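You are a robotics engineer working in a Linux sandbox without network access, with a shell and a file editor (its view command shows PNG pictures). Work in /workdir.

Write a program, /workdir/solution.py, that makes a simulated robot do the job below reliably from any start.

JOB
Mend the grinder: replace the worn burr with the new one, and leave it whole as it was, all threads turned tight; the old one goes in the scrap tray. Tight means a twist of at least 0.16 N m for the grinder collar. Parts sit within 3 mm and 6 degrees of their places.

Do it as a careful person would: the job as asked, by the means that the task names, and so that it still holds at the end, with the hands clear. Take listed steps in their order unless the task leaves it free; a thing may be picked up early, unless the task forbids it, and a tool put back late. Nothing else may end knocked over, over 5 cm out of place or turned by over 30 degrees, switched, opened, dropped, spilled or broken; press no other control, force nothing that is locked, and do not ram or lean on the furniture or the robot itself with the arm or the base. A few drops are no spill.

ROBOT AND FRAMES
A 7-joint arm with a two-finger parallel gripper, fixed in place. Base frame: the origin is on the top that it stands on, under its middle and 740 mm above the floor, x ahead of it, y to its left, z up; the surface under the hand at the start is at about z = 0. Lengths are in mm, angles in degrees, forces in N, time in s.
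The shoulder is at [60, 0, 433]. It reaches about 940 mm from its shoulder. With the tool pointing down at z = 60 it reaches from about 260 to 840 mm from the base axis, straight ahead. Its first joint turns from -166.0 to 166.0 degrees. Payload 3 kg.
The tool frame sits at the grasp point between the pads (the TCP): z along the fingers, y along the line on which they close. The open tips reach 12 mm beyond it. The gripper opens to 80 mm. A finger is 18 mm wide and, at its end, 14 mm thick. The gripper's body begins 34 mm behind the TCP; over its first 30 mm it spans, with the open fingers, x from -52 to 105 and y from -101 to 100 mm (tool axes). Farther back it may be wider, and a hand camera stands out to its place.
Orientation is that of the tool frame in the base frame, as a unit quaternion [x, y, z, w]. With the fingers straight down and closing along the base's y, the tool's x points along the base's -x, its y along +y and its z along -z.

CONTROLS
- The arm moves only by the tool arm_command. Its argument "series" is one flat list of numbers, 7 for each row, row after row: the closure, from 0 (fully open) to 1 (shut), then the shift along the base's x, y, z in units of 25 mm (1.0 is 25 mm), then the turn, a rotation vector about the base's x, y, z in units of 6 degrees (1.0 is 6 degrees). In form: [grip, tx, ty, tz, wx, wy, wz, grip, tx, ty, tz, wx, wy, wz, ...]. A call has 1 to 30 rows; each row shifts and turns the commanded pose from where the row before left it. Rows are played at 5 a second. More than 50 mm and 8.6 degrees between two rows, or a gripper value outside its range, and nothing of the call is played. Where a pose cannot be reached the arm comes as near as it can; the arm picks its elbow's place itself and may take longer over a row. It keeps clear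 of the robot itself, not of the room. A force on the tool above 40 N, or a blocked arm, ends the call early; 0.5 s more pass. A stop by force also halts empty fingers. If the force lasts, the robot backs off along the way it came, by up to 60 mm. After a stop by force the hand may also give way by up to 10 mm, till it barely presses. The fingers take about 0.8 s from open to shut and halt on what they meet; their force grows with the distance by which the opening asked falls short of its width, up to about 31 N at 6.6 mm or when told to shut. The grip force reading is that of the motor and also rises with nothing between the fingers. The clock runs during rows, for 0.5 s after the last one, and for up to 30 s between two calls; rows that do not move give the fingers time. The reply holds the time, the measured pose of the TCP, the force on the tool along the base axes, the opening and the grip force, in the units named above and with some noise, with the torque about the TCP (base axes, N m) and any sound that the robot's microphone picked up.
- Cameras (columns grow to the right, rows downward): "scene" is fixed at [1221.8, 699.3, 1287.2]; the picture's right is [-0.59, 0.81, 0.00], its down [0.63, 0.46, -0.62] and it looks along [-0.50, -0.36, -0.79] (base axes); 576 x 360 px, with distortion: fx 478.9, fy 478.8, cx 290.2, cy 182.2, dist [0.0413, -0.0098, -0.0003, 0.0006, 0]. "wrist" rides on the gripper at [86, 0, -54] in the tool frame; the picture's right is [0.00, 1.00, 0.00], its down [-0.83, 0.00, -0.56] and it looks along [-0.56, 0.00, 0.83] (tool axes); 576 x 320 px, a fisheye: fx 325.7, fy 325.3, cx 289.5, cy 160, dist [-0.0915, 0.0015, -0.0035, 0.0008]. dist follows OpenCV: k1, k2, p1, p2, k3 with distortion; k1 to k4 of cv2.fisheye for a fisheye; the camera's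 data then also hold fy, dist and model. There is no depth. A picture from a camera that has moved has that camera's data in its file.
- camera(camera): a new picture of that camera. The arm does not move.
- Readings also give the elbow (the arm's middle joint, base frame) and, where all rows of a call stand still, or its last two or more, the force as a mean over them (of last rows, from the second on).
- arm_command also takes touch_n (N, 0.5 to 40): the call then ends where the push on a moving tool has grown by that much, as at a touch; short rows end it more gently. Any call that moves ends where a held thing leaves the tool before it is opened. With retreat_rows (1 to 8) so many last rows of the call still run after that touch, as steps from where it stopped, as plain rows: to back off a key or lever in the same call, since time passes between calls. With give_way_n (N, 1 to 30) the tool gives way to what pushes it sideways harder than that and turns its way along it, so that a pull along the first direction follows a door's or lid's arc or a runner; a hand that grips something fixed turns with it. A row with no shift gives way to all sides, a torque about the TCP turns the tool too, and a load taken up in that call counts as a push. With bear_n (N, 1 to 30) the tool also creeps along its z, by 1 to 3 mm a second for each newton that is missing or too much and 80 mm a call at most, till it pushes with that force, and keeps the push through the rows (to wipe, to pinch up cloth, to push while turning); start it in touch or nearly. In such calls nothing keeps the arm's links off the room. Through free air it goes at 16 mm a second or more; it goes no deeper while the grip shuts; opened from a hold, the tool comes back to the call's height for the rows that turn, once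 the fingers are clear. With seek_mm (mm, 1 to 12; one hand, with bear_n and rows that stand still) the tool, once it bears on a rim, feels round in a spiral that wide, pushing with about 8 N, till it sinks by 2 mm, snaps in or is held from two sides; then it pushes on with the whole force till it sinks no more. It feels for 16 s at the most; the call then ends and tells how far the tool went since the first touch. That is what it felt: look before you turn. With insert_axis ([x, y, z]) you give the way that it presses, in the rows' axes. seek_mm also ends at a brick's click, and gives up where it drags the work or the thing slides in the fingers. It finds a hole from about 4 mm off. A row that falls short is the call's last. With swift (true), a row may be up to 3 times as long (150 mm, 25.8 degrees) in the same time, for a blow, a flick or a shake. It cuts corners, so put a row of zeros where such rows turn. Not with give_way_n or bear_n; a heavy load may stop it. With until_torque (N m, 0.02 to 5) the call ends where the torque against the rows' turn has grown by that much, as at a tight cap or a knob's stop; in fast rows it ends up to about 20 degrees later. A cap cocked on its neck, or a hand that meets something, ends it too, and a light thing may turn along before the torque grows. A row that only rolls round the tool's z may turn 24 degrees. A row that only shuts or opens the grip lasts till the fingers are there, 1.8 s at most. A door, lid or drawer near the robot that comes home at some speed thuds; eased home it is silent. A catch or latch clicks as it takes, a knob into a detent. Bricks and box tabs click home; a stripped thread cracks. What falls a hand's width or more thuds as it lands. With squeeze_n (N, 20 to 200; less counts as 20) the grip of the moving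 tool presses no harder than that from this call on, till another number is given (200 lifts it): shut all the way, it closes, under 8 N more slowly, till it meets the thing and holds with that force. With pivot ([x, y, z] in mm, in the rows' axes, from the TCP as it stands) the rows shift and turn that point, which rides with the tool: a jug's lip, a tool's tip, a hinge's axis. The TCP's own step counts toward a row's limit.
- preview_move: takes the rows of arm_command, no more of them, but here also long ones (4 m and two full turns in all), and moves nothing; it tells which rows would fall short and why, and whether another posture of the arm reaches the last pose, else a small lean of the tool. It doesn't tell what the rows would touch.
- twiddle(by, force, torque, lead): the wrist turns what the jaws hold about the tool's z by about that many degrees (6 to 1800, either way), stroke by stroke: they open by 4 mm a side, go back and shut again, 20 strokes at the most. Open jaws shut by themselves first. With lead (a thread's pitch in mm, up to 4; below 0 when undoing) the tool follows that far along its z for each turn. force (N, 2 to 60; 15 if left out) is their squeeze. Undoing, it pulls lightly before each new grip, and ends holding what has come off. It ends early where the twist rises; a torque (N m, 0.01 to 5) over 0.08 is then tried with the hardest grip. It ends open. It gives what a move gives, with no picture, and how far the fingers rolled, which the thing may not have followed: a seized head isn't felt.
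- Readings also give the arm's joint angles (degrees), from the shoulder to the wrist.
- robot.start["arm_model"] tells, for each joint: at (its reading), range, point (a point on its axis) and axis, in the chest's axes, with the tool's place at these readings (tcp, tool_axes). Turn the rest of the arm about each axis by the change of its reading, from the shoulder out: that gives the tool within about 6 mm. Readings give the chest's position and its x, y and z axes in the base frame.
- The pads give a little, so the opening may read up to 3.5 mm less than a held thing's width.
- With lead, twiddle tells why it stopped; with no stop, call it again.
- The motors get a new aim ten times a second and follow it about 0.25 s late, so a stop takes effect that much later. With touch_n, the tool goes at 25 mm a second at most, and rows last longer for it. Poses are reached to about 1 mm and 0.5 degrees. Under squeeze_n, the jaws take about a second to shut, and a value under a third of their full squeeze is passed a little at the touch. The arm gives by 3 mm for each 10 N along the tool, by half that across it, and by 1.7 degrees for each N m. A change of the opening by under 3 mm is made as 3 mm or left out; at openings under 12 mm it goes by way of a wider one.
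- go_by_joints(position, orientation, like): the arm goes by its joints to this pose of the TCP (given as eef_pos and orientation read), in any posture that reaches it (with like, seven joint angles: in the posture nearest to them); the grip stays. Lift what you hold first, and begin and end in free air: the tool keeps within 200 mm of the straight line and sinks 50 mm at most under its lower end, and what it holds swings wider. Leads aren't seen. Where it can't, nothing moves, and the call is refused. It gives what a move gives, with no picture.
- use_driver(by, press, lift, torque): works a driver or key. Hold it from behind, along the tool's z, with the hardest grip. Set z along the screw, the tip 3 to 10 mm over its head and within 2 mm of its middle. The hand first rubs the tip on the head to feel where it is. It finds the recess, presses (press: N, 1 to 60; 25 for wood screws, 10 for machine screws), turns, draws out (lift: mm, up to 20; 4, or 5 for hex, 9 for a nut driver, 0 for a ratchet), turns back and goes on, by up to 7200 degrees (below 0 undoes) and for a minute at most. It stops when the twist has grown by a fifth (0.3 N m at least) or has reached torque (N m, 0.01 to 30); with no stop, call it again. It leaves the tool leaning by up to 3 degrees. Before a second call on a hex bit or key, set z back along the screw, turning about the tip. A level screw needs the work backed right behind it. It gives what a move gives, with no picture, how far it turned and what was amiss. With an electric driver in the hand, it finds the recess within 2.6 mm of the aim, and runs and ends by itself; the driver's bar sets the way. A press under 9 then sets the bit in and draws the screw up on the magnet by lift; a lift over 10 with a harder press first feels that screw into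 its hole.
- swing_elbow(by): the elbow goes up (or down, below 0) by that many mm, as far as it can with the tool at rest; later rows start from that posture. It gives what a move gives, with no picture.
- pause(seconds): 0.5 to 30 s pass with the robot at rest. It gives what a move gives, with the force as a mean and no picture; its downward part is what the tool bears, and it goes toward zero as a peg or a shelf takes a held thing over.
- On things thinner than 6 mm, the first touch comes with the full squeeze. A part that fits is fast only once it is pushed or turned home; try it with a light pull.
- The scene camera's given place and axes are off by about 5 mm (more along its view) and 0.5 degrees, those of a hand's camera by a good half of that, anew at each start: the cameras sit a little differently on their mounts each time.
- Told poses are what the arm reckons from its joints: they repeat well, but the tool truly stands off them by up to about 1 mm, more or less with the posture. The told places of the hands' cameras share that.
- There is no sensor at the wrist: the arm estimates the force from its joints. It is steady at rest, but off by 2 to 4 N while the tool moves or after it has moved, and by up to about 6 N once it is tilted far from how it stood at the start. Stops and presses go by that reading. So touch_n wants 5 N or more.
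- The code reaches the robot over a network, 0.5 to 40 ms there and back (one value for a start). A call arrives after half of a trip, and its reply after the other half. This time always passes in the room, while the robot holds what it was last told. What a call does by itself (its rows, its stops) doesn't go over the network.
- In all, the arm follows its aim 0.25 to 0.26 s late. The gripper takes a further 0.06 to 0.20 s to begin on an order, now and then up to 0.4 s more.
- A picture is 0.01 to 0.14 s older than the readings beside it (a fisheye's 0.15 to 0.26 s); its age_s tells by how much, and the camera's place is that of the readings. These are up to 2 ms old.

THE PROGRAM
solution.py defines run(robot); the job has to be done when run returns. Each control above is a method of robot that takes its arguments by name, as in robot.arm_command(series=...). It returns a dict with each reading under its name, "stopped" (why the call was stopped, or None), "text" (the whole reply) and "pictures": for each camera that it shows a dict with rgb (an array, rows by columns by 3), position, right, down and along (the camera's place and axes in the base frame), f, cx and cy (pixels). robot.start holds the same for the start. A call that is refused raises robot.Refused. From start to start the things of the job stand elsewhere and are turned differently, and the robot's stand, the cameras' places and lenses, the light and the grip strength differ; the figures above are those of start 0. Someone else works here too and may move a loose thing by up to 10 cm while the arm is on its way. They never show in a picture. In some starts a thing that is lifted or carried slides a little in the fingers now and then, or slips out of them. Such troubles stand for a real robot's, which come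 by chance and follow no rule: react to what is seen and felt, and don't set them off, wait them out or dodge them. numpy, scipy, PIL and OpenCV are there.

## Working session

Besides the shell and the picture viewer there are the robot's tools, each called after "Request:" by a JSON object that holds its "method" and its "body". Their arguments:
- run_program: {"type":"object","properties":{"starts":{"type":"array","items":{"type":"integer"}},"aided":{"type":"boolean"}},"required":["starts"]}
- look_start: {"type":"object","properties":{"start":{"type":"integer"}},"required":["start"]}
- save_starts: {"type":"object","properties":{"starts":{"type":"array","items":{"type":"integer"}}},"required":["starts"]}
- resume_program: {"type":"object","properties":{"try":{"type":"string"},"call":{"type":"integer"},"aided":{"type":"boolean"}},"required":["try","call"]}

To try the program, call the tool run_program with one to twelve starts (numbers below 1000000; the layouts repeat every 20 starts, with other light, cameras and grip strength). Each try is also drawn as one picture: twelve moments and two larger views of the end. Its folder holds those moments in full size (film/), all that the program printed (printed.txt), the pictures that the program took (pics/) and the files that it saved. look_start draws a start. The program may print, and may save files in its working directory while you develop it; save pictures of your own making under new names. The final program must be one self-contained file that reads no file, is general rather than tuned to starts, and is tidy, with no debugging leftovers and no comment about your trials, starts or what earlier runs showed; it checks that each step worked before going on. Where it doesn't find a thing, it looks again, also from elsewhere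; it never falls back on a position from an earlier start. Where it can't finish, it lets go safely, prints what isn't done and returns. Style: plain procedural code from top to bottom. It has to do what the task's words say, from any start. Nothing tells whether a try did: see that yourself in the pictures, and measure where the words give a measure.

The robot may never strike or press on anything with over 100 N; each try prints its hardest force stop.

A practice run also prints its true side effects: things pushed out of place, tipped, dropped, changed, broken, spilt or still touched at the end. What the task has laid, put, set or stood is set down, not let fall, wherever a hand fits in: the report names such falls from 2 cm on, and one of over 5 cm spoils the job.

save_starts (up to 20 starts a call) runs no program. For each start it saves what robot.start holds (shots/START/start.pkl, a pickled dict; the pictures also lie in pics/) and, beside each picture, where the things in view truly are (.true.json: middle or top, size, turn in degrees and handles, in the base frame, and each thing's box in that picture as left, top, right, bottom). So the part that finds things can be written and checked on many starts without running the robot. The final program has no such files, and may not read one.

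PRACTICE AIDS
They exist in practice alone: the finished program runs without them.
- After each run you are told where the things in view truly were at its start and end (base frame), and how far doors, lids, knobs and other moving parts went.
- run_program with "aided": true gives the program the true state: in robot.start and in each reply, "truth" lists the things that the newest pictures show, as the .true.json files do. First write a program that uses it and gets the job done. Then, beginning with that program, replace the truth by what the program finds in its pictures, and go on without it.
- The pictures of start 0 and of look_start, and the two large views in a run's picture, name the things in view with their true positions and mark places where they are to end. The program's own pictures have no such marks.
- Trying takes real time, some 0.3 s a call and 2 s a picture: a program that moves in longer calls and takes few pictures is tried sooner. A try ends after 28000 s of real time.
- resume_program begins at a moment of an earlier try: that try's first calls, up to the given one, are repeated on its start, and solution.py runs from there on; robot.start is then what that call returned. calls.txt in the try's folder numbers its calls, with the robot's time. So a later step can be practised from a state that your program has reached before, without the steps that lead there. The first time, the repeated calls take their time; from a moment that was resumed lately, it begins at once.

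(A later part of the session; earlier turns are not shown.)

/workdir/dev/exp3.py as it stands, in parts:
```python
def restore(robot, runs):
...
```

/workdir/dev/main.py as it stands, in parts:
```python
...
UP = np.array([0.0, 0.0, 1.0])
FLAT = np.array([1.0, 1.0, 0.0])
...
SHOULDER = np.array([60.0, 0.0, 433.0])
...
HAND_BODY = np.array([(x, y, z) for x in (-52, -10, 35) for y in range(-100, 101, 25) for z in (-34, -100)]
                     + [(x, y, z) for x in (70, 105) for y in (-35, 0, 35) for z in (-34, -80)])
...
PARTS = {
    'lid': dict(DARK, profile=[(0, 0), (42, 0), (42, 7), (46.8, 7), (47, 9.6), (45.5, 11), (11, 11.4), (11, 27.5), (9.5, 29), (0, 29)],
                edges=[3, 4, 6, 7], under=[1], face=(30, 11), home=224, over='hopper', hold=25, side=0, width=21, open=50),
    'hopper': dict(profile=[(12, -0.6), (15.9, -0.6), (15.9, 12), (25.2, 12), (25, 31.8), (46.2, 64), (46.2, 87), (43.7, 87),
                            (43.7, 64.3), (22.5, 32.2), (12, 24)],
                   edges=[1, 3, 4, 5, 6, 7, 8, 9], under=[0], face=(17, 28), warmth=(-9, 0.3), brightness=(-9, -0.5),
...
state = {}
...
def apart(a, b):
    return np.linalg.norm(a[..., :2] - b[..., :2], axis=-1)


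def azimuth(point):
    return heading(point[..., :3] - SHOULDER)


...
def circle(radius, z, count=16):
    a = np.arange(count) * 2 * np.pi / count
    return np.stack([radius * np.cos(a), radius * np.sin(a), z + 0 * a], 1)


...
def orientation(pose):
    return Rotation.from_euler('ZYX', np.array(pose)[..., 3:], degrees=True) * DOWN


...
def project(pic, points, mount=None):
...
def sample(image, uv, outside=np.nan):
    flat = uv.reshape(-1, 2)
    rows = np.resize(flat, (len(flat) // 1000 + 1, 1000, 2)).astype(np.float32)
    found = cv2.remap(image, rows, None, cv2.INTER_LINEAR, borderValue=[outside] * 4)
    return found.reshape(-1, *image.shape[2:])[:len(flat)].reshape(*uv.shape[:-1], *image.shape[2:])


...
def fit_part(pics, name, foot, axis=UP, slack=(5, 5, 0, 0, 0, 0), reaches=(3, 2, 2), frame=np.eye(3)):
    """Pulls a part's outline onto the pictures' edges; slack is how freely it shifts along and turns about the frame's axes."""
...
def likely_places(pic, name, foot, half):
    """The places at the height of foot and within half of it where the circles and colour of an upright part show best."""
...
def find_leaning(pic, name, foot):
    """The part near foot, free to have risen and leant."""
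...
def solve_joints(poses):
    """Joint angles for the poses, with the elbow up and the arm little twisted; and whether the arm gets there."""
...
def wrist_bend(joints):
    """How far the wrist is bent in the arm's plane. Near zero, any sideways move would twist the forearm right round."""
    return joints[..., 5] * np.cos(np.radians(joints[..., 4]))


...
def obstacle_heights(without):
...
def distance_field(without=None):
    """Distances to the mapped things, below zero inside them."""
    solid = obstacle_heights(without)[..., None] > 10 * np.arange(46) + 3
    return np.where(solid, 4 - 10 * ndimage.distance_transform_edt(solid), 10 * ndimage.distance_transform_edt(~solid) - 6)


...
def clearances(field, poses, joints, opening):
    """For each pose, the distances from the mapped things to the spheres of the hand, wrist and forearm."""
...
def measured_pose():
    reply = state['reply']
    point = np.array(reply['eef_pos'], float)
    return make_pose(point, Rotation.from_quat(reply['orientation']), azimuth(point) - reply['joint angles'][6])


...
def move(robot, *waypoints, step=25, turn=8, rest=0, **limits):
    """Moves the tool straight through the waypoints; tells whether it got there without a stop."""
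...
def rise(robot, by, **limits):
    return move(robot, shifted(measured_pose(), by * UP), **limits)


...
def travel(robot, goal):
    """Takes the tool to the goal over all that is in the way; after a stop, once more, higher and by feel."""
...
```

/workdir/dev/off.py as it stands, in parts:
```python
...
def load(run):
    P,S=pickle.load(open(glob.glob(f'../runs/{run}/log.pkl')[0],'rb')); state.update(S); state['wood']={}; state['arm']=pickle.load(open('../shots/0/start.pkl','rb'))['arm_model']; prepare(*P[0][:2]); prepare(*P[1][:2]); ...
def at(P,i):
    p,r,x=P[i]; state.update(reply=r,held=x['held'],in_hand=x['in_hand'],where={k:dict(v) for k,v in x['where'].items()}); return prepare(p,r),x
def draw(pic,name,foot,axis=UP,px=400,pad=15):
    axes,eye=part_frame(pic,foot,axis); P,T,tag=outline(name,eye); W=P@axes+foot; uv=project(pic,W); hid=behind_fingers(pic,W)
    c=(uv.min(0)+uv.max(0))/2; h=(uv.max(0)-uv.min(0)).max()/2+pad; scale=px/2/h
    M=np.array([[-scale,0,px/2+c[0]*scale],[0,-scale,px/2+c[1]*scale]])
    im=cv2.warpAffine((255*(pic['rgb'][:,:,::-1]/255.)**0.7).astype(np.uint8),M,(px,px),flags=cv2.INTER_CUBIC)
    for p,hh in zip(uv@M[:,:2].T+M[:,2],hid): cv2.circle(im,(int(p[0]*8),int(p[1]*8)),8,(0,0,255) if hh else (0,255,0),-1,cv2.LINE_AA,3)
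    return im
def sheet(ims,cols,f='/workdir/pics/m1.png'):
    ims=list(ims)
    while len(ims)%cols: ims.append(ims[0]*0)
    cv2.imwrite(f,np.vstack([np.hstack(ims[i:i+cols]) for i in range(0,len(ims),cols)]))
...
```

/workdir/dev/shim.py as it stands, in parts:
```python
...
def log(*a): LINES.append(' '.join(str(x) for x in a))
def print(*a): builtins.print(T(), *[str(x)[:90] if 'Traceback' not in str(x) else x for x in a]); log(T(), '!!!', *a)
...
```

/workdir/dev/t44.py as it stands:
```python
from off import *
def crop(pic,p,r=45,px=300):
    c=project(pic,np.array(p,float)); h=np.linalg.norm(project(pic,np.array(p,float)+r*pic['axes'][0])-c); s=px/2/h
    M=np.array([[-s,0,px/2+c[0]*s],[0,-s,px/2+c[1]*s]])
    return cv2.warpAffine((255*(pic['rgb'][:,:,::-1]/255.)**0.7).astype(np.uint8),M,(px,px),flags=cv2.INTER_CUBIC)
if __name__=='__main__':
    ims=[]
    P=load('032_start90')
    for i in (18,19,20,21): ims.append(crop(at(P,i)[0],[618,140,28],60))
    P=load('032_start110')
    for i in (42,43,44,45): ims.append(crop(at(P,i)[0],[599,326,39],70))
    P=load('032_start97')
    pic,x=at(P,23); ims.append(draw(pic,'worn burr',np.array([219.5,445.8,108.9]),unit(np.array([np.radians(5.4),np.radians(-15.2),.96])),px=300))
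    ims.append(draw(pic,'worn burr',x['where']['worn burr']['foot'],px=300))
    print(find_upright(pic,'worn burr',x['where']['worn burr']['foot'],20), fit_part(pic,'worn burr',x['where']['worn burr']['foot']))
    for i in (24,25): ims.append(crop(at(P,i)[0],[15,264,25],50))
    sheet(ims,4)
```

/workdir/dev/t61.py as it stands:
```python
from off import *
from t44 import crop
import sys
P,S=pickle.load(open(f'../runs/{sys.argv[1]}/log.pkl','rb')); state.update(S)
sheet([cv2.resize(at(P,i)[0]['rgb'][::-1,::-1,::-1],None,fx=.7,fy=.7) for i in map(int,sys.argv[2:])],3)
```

```bash
cd /workdir/dev; cat > t71.py <<'E'
from off import *
from t44 import crop
ims=[]
for run,i,name in (('038_start123',23,'worn burr'),('038_start123',41,'new burr'),('039_start143',23,'worn burr'),('039_start143',41,'new burr'),('038_start123',33,'new burr'),('039_start143',33,'new burr'),('039_start137',29,'new burr'),('039_start135',29,'new burr')):
    P=load(run); pic,x=at(P,i); pl=x['where'][name]
    foot=pl['foot']
    if foot[2]<10: foot=P[i+5][2]['where'][name]['foot']*FLAT
    print(run,i,name,pl['foot'],foot,np.degrees(pl['axis'][:2]))
    lp=likely_places(pic,name,foot,20); print('  places',lp, 'tint', np.median(sample(pic['tint'],project(pic,foot+circle(*PARTS[name]['face'],32)),0),0))
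    u=fit_part([pic],name,foot); print('  up',u['foot'],round(u['match'],2))
    f=find_leaning(pic,name,u['foot']); print('  free',f['foot'],np.degrees(f['axis'][:2]),round(f['match'],2))
    ims.append(draw(pic,name,u['foot'],px=300))
sheet(ims,4)
E
OMP_NUM_THREADS=1 python3 t71.py
```

```text
038_start123 23 worn burr [218.5 445.5 105. ] [218.5 445.5 105. ] [0. 0.]
  places [[218.  446.  105. ]
 [220.5 441.  105. ]] tint [ 0.2  0.1 -2.2]
  up [218.4 446.2 105. ] 0.65
  free [218.5 446.5 108.6] [  5.7 -15.3] 0.71
038_start123 41 new burr [218.2 445.8 105. ] [218.2 445.8 105. ] [0. 0.]
  places [[219.2 445.8 105. ]
 [221.7 442.8 105. ]
 [221.7 451.8 105. ]
 [218.7 451.3 105. ]] tint [-0.6 -0.8  0.9]
  up [218.6 446.3 105. ] 0.66
  free [220.6 445.8 107.4] [-3.5 -0.9] 0.7
039_start143 23 worn burr [218.9 445.9 105. ] [218.9 445.9 105. ] [0. 0.]
  places [[218.9 445.9 105. ]
 [221.4 441.4 105. ]] tint [ 0.2  0.  -2.2]
  up [218.8 446.  105. ] 0.52
  free [219.5 446.1 109. ] [  4.5 -15.3] 0.63
039_start143 41 new burr [219.3 445.7 105. ] [219.3 445.7 105. ] [0. 0.]
  places [[220.3 446.2 105. ]
 [218.8 451.2 105. ]
 [213.3 446.7 105. ]
 [227.3 444.2 105. ]] tint [-0.6 -0.8  0.9]
  up [219.9 445.4 105. ] 0.58
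  free [222.3 442.4 112.1] [ -0.8 -12.7] 0.65
038_start123 33 new burr [322.8 741.2   0. ] [320.3 740.1   0. ] [0. 0.]
  places [[319.8 740.6   0. ]] tint [-0.6 -0.8  1.6]
  up [320.2 740.1   0. ] 0.52
  free [319.3 742.2  -1.5] [ 2.6 -8.6] 0.59
039_start143 33 new burr [321.  742.2   0. ] [320.1 739.7   0. ] [0. 0.]
  places [[321.1 741.2   0. ]] tint [-0.6 -0.8  1.5]
  up [320.8 740.9   0. ] 0.5
  free [321.1 740.3   0.3] [1.5 2.1] 0.58
039_start137 29 new burr [232.6 707.5   0. ] [231.6 706.9   0. ] [0. 0.]
  places [[231.1 707.4   0. ]
 [231.1 701.4   0. ]
 [228.1 714.4   0. ]
 [233.1 712.4   0. ]] tint [-0.6 -0.8  1.2]
  up [231.6 706.7   0. ] 0.46
  free [231.7 707.2  -0.8] [-3.  -0.2] 0.52
039_start135 29 new burr [ 159.8 -172.7    0. ] [ 160.  -172.9    0. ] [0. 0.]
  places [[ 160.  -173.4    0. ]] tint [-0.6 -1.   1.8]
  up [ 160.2 -172.9    0. ] 0.47
  free [ 161.1 -172.5   -2.5] [-3.8 -3.7] 0.68
```

View /workdir/pics/m1.png

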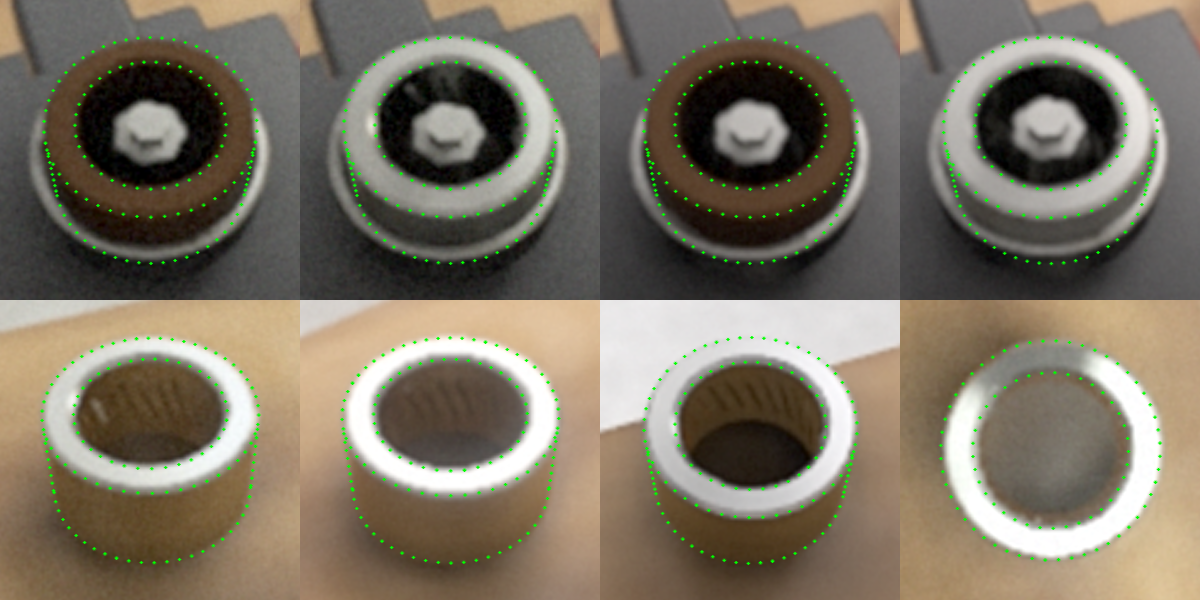

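```bash
cd /workdir/runs; python3 - <<'E'
import glob,re,collections,os
n=0; C=collections.Counter(); F=[]
for d in sorted(glob.glob('0*_start*')):
    try: src=open(d+'/solution.py').read(); p=open(d+'/printed.txt').read()
    except Exception: continue
    if 'DROP' in src or 'staged' in src.lower() or 'tumble' in src.lower(): continue
    if int(d[:3]) not in (22,24,25,27,29,30,31,32,38,39): continue
    n+=1
    s=re.findall(r'the ([a-z ]+) slipped',p)
    C.update(s)
    if 'mended' not in p: F.append((d,s))
print(n,C); print(F)
E
ls /workdir/runs | cut -c1-3 | uniq -c | tr '\n' ' '; cat /workdir/dev/tumble.py /workdir/dev/drop.py; cat /workdir/dev/exp3.py
```

```text
86 Counter({'collar': 6, 'new burr': 6, 'hopper': 4, 'lid': 2, 'worn burr': 2, 'ring': 2})
[('022_start0', ['hopper']), ('022_start1', []), ('022_start10', []), ('022_start15', []), ('022_start16', []), ('022_start19', ['collar']), ('022_start2', []), ('022_start4', []), ('022_start6', []), ('024_start10', []), ('025_start35', []), ('027_start8', []), ('032_start110', ['collar']), ('032_start90', ['collar', 'new burr']), ('032_start97', ['ring', 'worn burr']), ('038_start129', ['lid', 'ring'])]
      1 002       1 003       1 004       1 005       1 006       1 007       1 008       1 009       1 010       1 011       1 012       1 013       1 014       1 015       4 016       4 017       1 018      12 019       1 020       6 021      12 022       1 023       1 024      12 025       8 026       1 027      12 028       1 029      12 030      12 031      12 032      10 033       8 034       1 035       8 036       1 037      12 038      12 039 TO_DROP = {'collar': (70, 100), 'worn burr': (70, 100), 'new burr': (70, 100)}
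TO_DROP.update([[('hopper', (30, 90)), ('lid', (20, 60)), ('ring', (20, 60))][RNG.integers(3)]])
_pick = pick_up
def pick_up(robot, name):
    _pick(robot, name)
    if name in TO_DROP and not is_held_aslant():
        spot = staged_drop(robot, TO_DROP.pop(name), near=RNG.choice([None, None, 15]))
        if spot is not None:
            state['where'][name].update(foot=spot, axis=UP, fell=True, lost=True); state['held'] = None
            raise Setback(f'the {name} was dropped on purpose')


# ======== staged drops (development only) ========
RNG = np.random.default_rng()
def staged_drop(robot, tilts, near=None):
    """Carries the held part to a random spot, turns the hand and lets go; returns the spot."""
    name, grid = state['held'], state['grid']
    bare = 10 * ndimage.distance_transform_edt(obstacle_heights(name) == 0)
    reach = apart(grid, SHOULDER)
    ok = (bare > (45 if near is None else near)) & (state['inland'] > 110) & (reach > 380) & (reach < 680) & (apart(grid, grinder_centre()) < 380)
    if near is not None: ok &= bare < near + 40
    spots, field = grid[ok], distance_field()
    for k in range(400):
        spot = spots[RNG.integers(len(spots))]
        tilt = RNG.uniform(*tilts) * (1 - max(k - 250, 0) / 300)
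        start = np.array([*spot[:2], 170, azimuth(spot) + RNG.uniform(-50, 50), 0, 0])
        end = start + [0, 0, RNG.uniform(-75, -40), 0, tilt, 0]
        turned = end + [0, 0, 170 - end[2], 0, 0, 0]
        path = np.vstack([np.linspace(start, turned, 8), end])
        j, good = solve_joints(path)
        if good.all() and wrist_bend(j).min() > 12 and clearances(field, path, j, 80).min() > 15:
            break
    else:
        log('no staging pose'); return None
    travel(robot, start)
    rows = lambda a, b, n: [state['closure'], *(b - a)[:3] / 25 / n, *(orientation(a + (b - a) / n) * orientation(a).inv()).as_rotvec(degrees=True) / 6] * n
    robot.arm_command(series=rows(start, turned, 24)); robot.arm_command(series=rows(turned, end, 6))
    log(T(), 'staged drop', name, 'tilt %.0f' % tilt, spot)
    state['closure'] = 0
    robot.arm_command(series=[0, 0, 0, 0, 0, 0, 0] * 4)
    robot.arm_command(series=rows(end, turned, 4)); state['reply'] = robot.arm_command(series=rows(turned, start, 20))
    return spot


def restore(robot, runs):
    import glob
    for f in [g for r in runs for g in glob.glob('/workdir/runs/%s/log.pkl' % r)]:
        calls = {float(l.split()[1]): int(l.split()[0]) for l in open(f.replace('log.pkl', 'calls.txt')) if l[0].isdigit()}
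        P, S = pickle.load(open(f, 'rb'))
        hit = [i for i, p in enumerate(P) if abs(p[1]['time'] - robot.start['time']) < 1.5 and np.abs(np.array(p[1]['eef_pos']) - robot.start['eef_pos']).max() < 3]
        if hit: break
    state.update(S); state.update(reply=robot.start, held=None, failed=[], closure=0, wood={})
    prepare(*P[0][:2]); prepare(*P[1][:2])
    state['where'] = {n: dict(dict(lost=False), **v) for n, v in P[hit[0]][2]['where'].items()}
```

```bash
cd /workdir/dev; cat exp3b.py; ls -d ../runs/03[3-7]*; tail -n 12 ../runs/037*/printed.txt | cut -c1-200
```

```text
def roll_up(robot, name):
    place = state['where'][name]; radius, height = size(name); axis = place['axis']
    ahead = unit(axis * FLAT); across = np.cross(ahead, UP); up = np.cross(across, axis)
    pivot = place['foot'] - radius * up
    hinge = 5 * axis + 1.87 * radius * up
    angles = np.linspace(0, lean(axis) - 0.65 * np.degrees(np.arctan(radius / 0.6 / height)), 8)
    points = pivot + Rotation.from_rotvec(angles[:, None] * across, degrees=True).apply(hinge) - 9 * ahead + 12 * UP
    points = np.vstack([points, points[-1] - 25 * ahead])
    yaws = [y for y in heading(ahead) + np.arange(-360, 361, 180) if -105 <= y - azimuth(pivot) <= 195]
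    paths = np.array([[[*p, yaw, 0, 0] for p in points] for yaw in yaws])
    path = paths[choose_pose(name, paths[:, 0], 0)]
    state['closure'] = 1 - radius / 80
    travel(robot, backed(path[0], HOVER))
    move(robot, backed(path[0], 10), rest=2, step=6)
    move(robot, backed(path[0], -8), step=1.5, touch_n=5)
    off = measured_pose() - path[0]
    log(T(), 'touch', off, state['reply']['contact_force'], state['reply']['opening'])
    path[:, 2] += off[2] - 0.5
    ok = move(robot, *path[1:4], step=3, touch_n=20); log(T(), 'mid', ok, state['reply']['contact_force']); take_picture(robot)
    ok = move(robot, *path[4:8], step=3, touch_n=20); log(T(), 'end', ok, state['reply']['contact_force']); take_picture(robot)
    ok = move(robot, *path[8:], step=3, touch_n=20); log(T(), 'out', ok, state['reply']['contact_force']); take_picture(robot)
    back_off(robot, HOVER)
    place.update(foot=pivot * FLAT - radius * ahead, axis=UP)
def _run(robot):
    restore(robot, ['032_start90', '032_start110', '032_start97'])
    name = [n for n, p in state['where'].items() if p['fell']][0]
    place = state['where'][name]
    for k in range(3):
        place.update(search(robot, name))
        if not is_tipped(place): break
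        if 'burr' in name and (state['tray']['middle'] - place['foot']) @ place['axis'] > 0: place.update(foot=place['foot'] + 24 * place['axis'], axis=-place['axis'])
        try: roll_up(robot, name)
        except Setback as e: print(e); back_off(robot, 30)
../runs/033_start0
../runs/033_start11
../runs/033_start12
../runs/033_start14
../runs/033_start18
../runs/033_start2
../runs/033_start3
../runs/033_start6
../runs/033_start8
../runs/033_start9
../runs/034_start1
../runs/034_start11
../runs/034_start12
../runs/034_start4
../runs/034_start5
../runs/034_start6
../runs/034_start7
../runs/034_start8
../runs/035_start90
../runs/036_start1
../runs/036_start10
../runs/036_start12
../runs/036_start16
../runs/036_start2
../runs/036_start4
../runs/036_start6
../runs/036_start9
../runs/037_start90
[88 458s] real 197 s, cpu 81
```

```bash
cd /workdir/dev; grep -E "search|touch|mid|end|out" ../runs/037_start90/log.txt | cut -c1-170; sed -e 's/path\[:, 2\] += off\[2\] - 0.5/path[:, 2] += off[2] - 2.5; move(robot, path[0], rest=3); log(T(), "preload", state["reply"]["contact_force"], measured_pose() - path[0])/' -e 's/for k in range(3)/for k in range(2)/' -e 's/, touch_n=20//' exp3b.py > exp3c.py; cat main.py shim.py exp3.py exp3c.py > ../solution.py
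```

```text
[17 264s] pic 3 search collar [624.5 144.5  30.1] lean [-55.5 -14.3] m 0.75 tilt 91 TRUE [602.0, 138.0] z[-11.0, 69.0] tilt 90
[21 299s]    stop {'step': 1.5, 'touch_n': 5} [ 0.4 -0.   6.3  0.3  0.2  0.1]
[21 299s] touch [ 0.4 -0.  -1.7  0.3  0.2  0.1] [0.2, -0.8, 0.6] 28.8
[22 301s] mid True [-1.7, 0.6, -0.9]
[24 304s] end True [-1.6, 2.2, 0.5]
[26 307s] out True [-0.3, -0.5, 1.4]
[46 337s] pic 10 search collar [638.1 148.9  29.9] lean [-54.9 -16.3] m 0.75 tilt 91 TRUE [615.0, 142.0] z[-11.0, 69.0] tilt 90
[50 372s]    stop {'step': 1.5, 'touch_n': 5} [ 1.5  0.3  7.1 -0.   0.1 -0.1]
[50 372s] touch [ 1.5  0.3 -0.9 -0.   0.1 -0.1] [1.0, -1.0, 0.1] 28.5
[51 374s] mid True [0.9, -0.3, 1.4]
[53 377s] end True [-0.7, -0.5, -0.1]
[55 380s] out True [0.4, -0.6, -1.2]
[75 410s] pic 17 search collar [644.6 151.6  29.6] lean [-55.1 -15.8] m 0.76 tilt 90 TRUE [622.0, 145.0] z[-11.0, 69.0] tilt 90
[81 449s]    stop {'step': 1.5, 'touch_n': 5} [ 0.1 -0.5  7.   0.  -0.1 -0.1]
[81 449s] touch [ 0.1 -0.5 -1.   0.  -0.1 -0.1] [-1.0, 0.4, 1.1] 28.8
[82 451s] mid True [0.0, 0.3, 0.6]
[84 454s] end True [1.2, -0.9, 0.0]
[86 457s] out True [-0.6, 0.5, 0.7]
```

Request:
{"method": "resume_program", "body": {"try": "032_start90", "call": 135, "aided": true}}

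```text
start 90: the program ran to its end; ended at 393 s after 61 calls; force stops 1, the hardest at 40 N; side effects: none; picture: runs/040_start90/film.png
truly, at the start (base frame, mm): new burr middle [279.0, -33.0, 12.0], turned -158.0 degrees; bean hopper middle [430.0, 90.0, 187.0], turned 0.0 degrees; hopper lid middle [430.0, 90.0, 239.0], turned 0.0 degrees; grinder collar middle [430.0, 90.0, 133.0], turned 0.0 degrees; scrap tray top [660.0, 30.0, 4.0], turned 0.0 degrees
truly, at the end (base frame, mm): new burr middle [279.0, -33.0, 12.0], turned -158.0 degrees; pressure ring middle [429.0, 90.0, 132.0], turned 0.0 degrees; bean hopper middle [459.0, 401.0, 44.0], turned -102.0 degrees; hopper lid middle [600.0, 260.0, 15.0], turned -3.0 degrees; grinder collar middle [540.0, 122.0, 24.0], turned -132.0 degrees; worn burr middle [430.0, 91.0, 117.0], turned 0.0 degrees; scrap tray top [660.0, 30.0, 4.0], turned 0.0 degrees; grinder body middle [430.0, 62.0, 64.0], turned 0.0 degrees; scrap tray middle [660.0, 30.0, 14.0], turned 0.0 degrees
[61 393s] real 147 s, cpu 56
```

```bash
cd /workdir/dev; grep -E "search|touch|mid|end|out|preload|stop" ../runs/040_start90/log.txt | cut -c1-200; OMP_NUM_THREADS=1 python3 t61.py 040_start90 4 5 6 11 12 13
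```

```text
[17 264s] pic 3 search collar [624.8 144.5  30. ] lean [-55.5 -14.4] m 0.71 tilt 91 TRUE [602.0, 138.0] z[-11.0, 69.0] tilt 90
[21 299s]    stop {'step': 1.5, 'touch_n': 5} [ 0.4 -0.1  6.7 -0.3  0.2 -0.1]
[21 299s] touch [ 0.4 -0.1 -1.3 -0.3  0.2 -0.1] [0.1, -0.8, 0.0] 28.8
[22 300s] preload [1.3, -1.3, 3.2] [-0.2  0.1  2.2  0.2 -0.2  0.1]
[23 303s] mid True [0.5, 0.1, 0.0]
[25 306s] end True [0.7, -1.2, 0.1]
[27 308s] out True [-0.2, -0.3, -0.5]
[47 339s] pic 10 search collar [540.3 121.7  47.2] lean [0.1 0.2] m 0.77 tilt 180 TRUE [540.0, 122.0] z[0.0, 47.0] tilt 180
[53 376s]    stop {'step': 1.5, 'touch_n': 5} [-0.8 -0.  19.8  0.2  0.2  0.3]
[53 376s] touch [-0.8 -0.  11.8  0.2  0.2  0.3] [1.7, -0.6, 2.5] 28.5
[54 378s] preload [-3.5, -1.1, 7.8] [-0.2  0.5  2.6 -0.2  0.2  0.1]
[55 382s] mid True [0.9, 1.3, -1.1]
    [57 382s] arm_command [515.5, 56.1, 113.5] op 28.5 F [2.1, -0.8, -0.2] ['stopped in row 29: the force on the tool passed its limit at 40 N (the readings are from after the stop); the commanded pos
[57 388s]    stop {'step': 3} [ 5.7 11.1 13.8 -0.8 -0.7  0.9]
[57 388s] end False [2.1, -0.8, -0.2]
[59 392s] out True [0.5, -4.0, 9.5]
```

View /workdir/pics/m1.png

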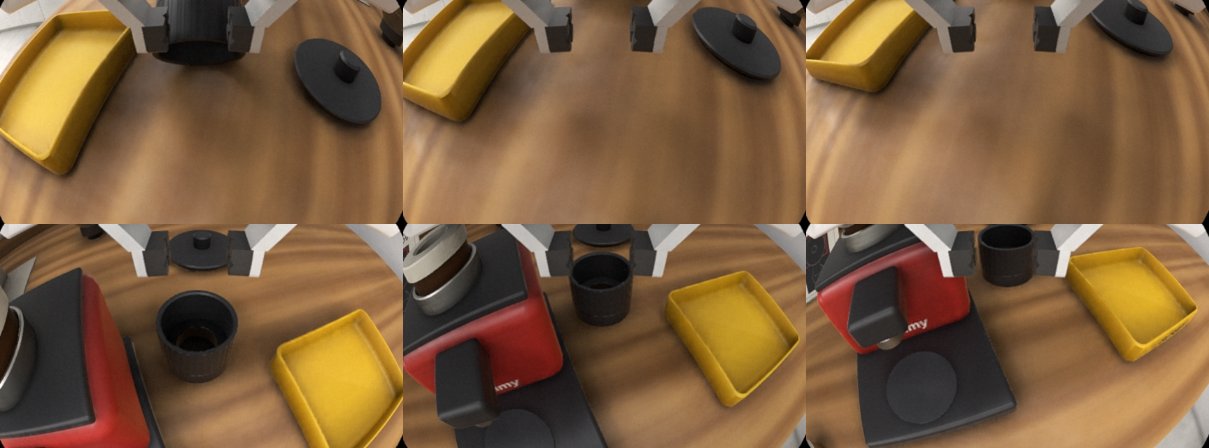

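```bash
cd /workdir/dev; cat t62.py | head -40; cat > exp4.py <<'E'
def _run(robot):
    restore(robot, ['038_start129'])
    grid = state['grid']
    state['where']['ring'].update(foot=np.array([283.3, -215.8, 16.]), axis=-UP)
    bare = 10 * ndimage.distance_transform_edt(obstacle_heights(None) == 0)
    ok = (bare > 60) & (state['inland'] > 150) & (apart(grid, SHOULDER) > 380) & (apart(grid, SHOULDER) < 720); ok[::2] = ok[:, ::2] = False
    spots = grid[ok]; field = distance_field()
    for pitches in ((45, 52, 60, 68), (-26, -32, -38, -44)):
        yaws = (azimuth(spots)[:, None] + np.arange(-90, 181, 15)).ravel(); S = np.repeat(spots, 19, 0)
        score = 0 * yaws + 1e9
        for p in (pitches[0], pitches[-1]):
            poses = np.column_stack([S[:, :2], 0 * yaws + 30, yaws, 0 * yaws + p, 0 * yaws])
            j, good = solve_joints(poses)
            score = np.minimum(score, np.where(good & (wrist_bend(j) > 25), clearances(field, poses, j, 45).min(1) - 0.3 * np.abs(j[:, 4]), -999))
        b = score.argmax(); log('spot', S[b], yaws[b], score[b])
        state['closure'] = 1 - 45 / 80
        for p in pitches:
            pose = np.array([*S[b, :2], 90, yaws[b], p, 0])
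            travel(robot, pose); move(robot, pose - [0, 0, 25, 0, 0, 0], rest=3, step=5, touch_n=8)
            move(robot, pose - [0, 0, 90, 0, 0, 0], step=1.5, touch_n=5)
            z = measured_pose(); print('pitch', p, z, 'model', -(orientation(z).apply(HAND_BODY))[:, 2].min().round(1), state['reply']['ft_torque'])
            rise(robot, 50)
E
cat main.py shim.py exp3.py exp4.py > ../solution.py
```

```text
from off import *
import re
seen=set()
def fake(robot,foot,yaw,shifts,leeway):
    pose=resting_poses(foot,yaw); j,ok=solve_joints(pose[None]); c=clearances(distance_field(state['held']),pose[None],j,80)[0]
    print('  %s lean %.0f room %.0f j %s reach %.0f'%(foot[:2],pose[4],c.min(),np.round(j[0]).astype(int),apart(foot,SHOULDER)),end='')
main.set_down=fake
for d in sorted(glob.glob('../runs/03[01]_start*'),key=lambda d:int(d.split('start')[1])%20):
    s=int(d.split('start')[1])
    if s%20 in seen: continue
    seen.add(s%20); P=load(d.split('/')[-1])
    print(s%20,end='')
    for name,which in (('collar',0),('new burr',0)):
        i=[i for i,p in enumerate(P) if p[2]['held']==name][which]; at(P,i); state['failed']=[]
        H=size(name)[1]; state['in_hand']=np.array([[-H/2,0,5.],[1,0,0]])
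        try: park(None)
        except Exception as e: print(' ',e,end='')
    print()
```

Request:
{"method": "resume_program", "body": {"try": "038_start129", "call": 205, "aided": true}}

```text
start 129: the program ran to its end; ended at 527 s after 50 calls; force stops 0; side effects: none; picture: runs/041_start129/film.png
truly, at the start (base frame, mm): new burr middle [724.0, -279.0, 12.0], turned 70.0 degrees; bean hopper middle [445.0, -219.0, 187.0], turned 135.0 degrees; hopper lid middle [445.0, -219.0, 239.0], turned 135.0 degrees; grinder collar middle [445.0, -219.0, 133.0], turned 135.0 degrees; scrap tray top [325.0, -14.0, 4.0], turned 135.0 degrees
truly, at the end (base frame, mm): 
[7 409s] pitch 45 [ 436.7 -409.8   14.6   12.7   44.8    0. ] model 12.6 [-0.09, -0.17, 0.14]
[14 431s] pitch 52 [ 436.5 -409.7   14.2   12.8   52.     0.1] model 20.2 [-0.04, 0.11, 0.02]
[20 452s] pitch 60 [ 436.4 -410.6   22.    12.7   59.9    0.1] model 28.0 [0.01, -0.06, -0.07]
[25 466s] pitch 68 [ 436.3 -410.5   30.6   12.8   68.     0.4] model 35.8 [-0.13, -0.23, 0.22]
[33 488s] pitch -26 [ 516.4 -329.7   15.1   99.2  -25.7    0.2] model 14.9 [-0.09, -0.12, -0.1]
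[39 501s] pitch -32 [ 516.7 -330.2   15.2   99.2  -31.8    0.2] model 26.6 [0.03, 0.05, -0.05]
[44 513s] pitch -38 [ 515.9 -330.    19.8   99.3  -37.9    0.1] model 37.7 [0.07, 0.06, 0.0]
[49 526s] pitch -44 [ 516.9 -330.3   30.7   99.   -44.    -0.2] model 48.6 [0.1, 0.0, 0.04]
[50 527s] real 83 s, cpu 3
```

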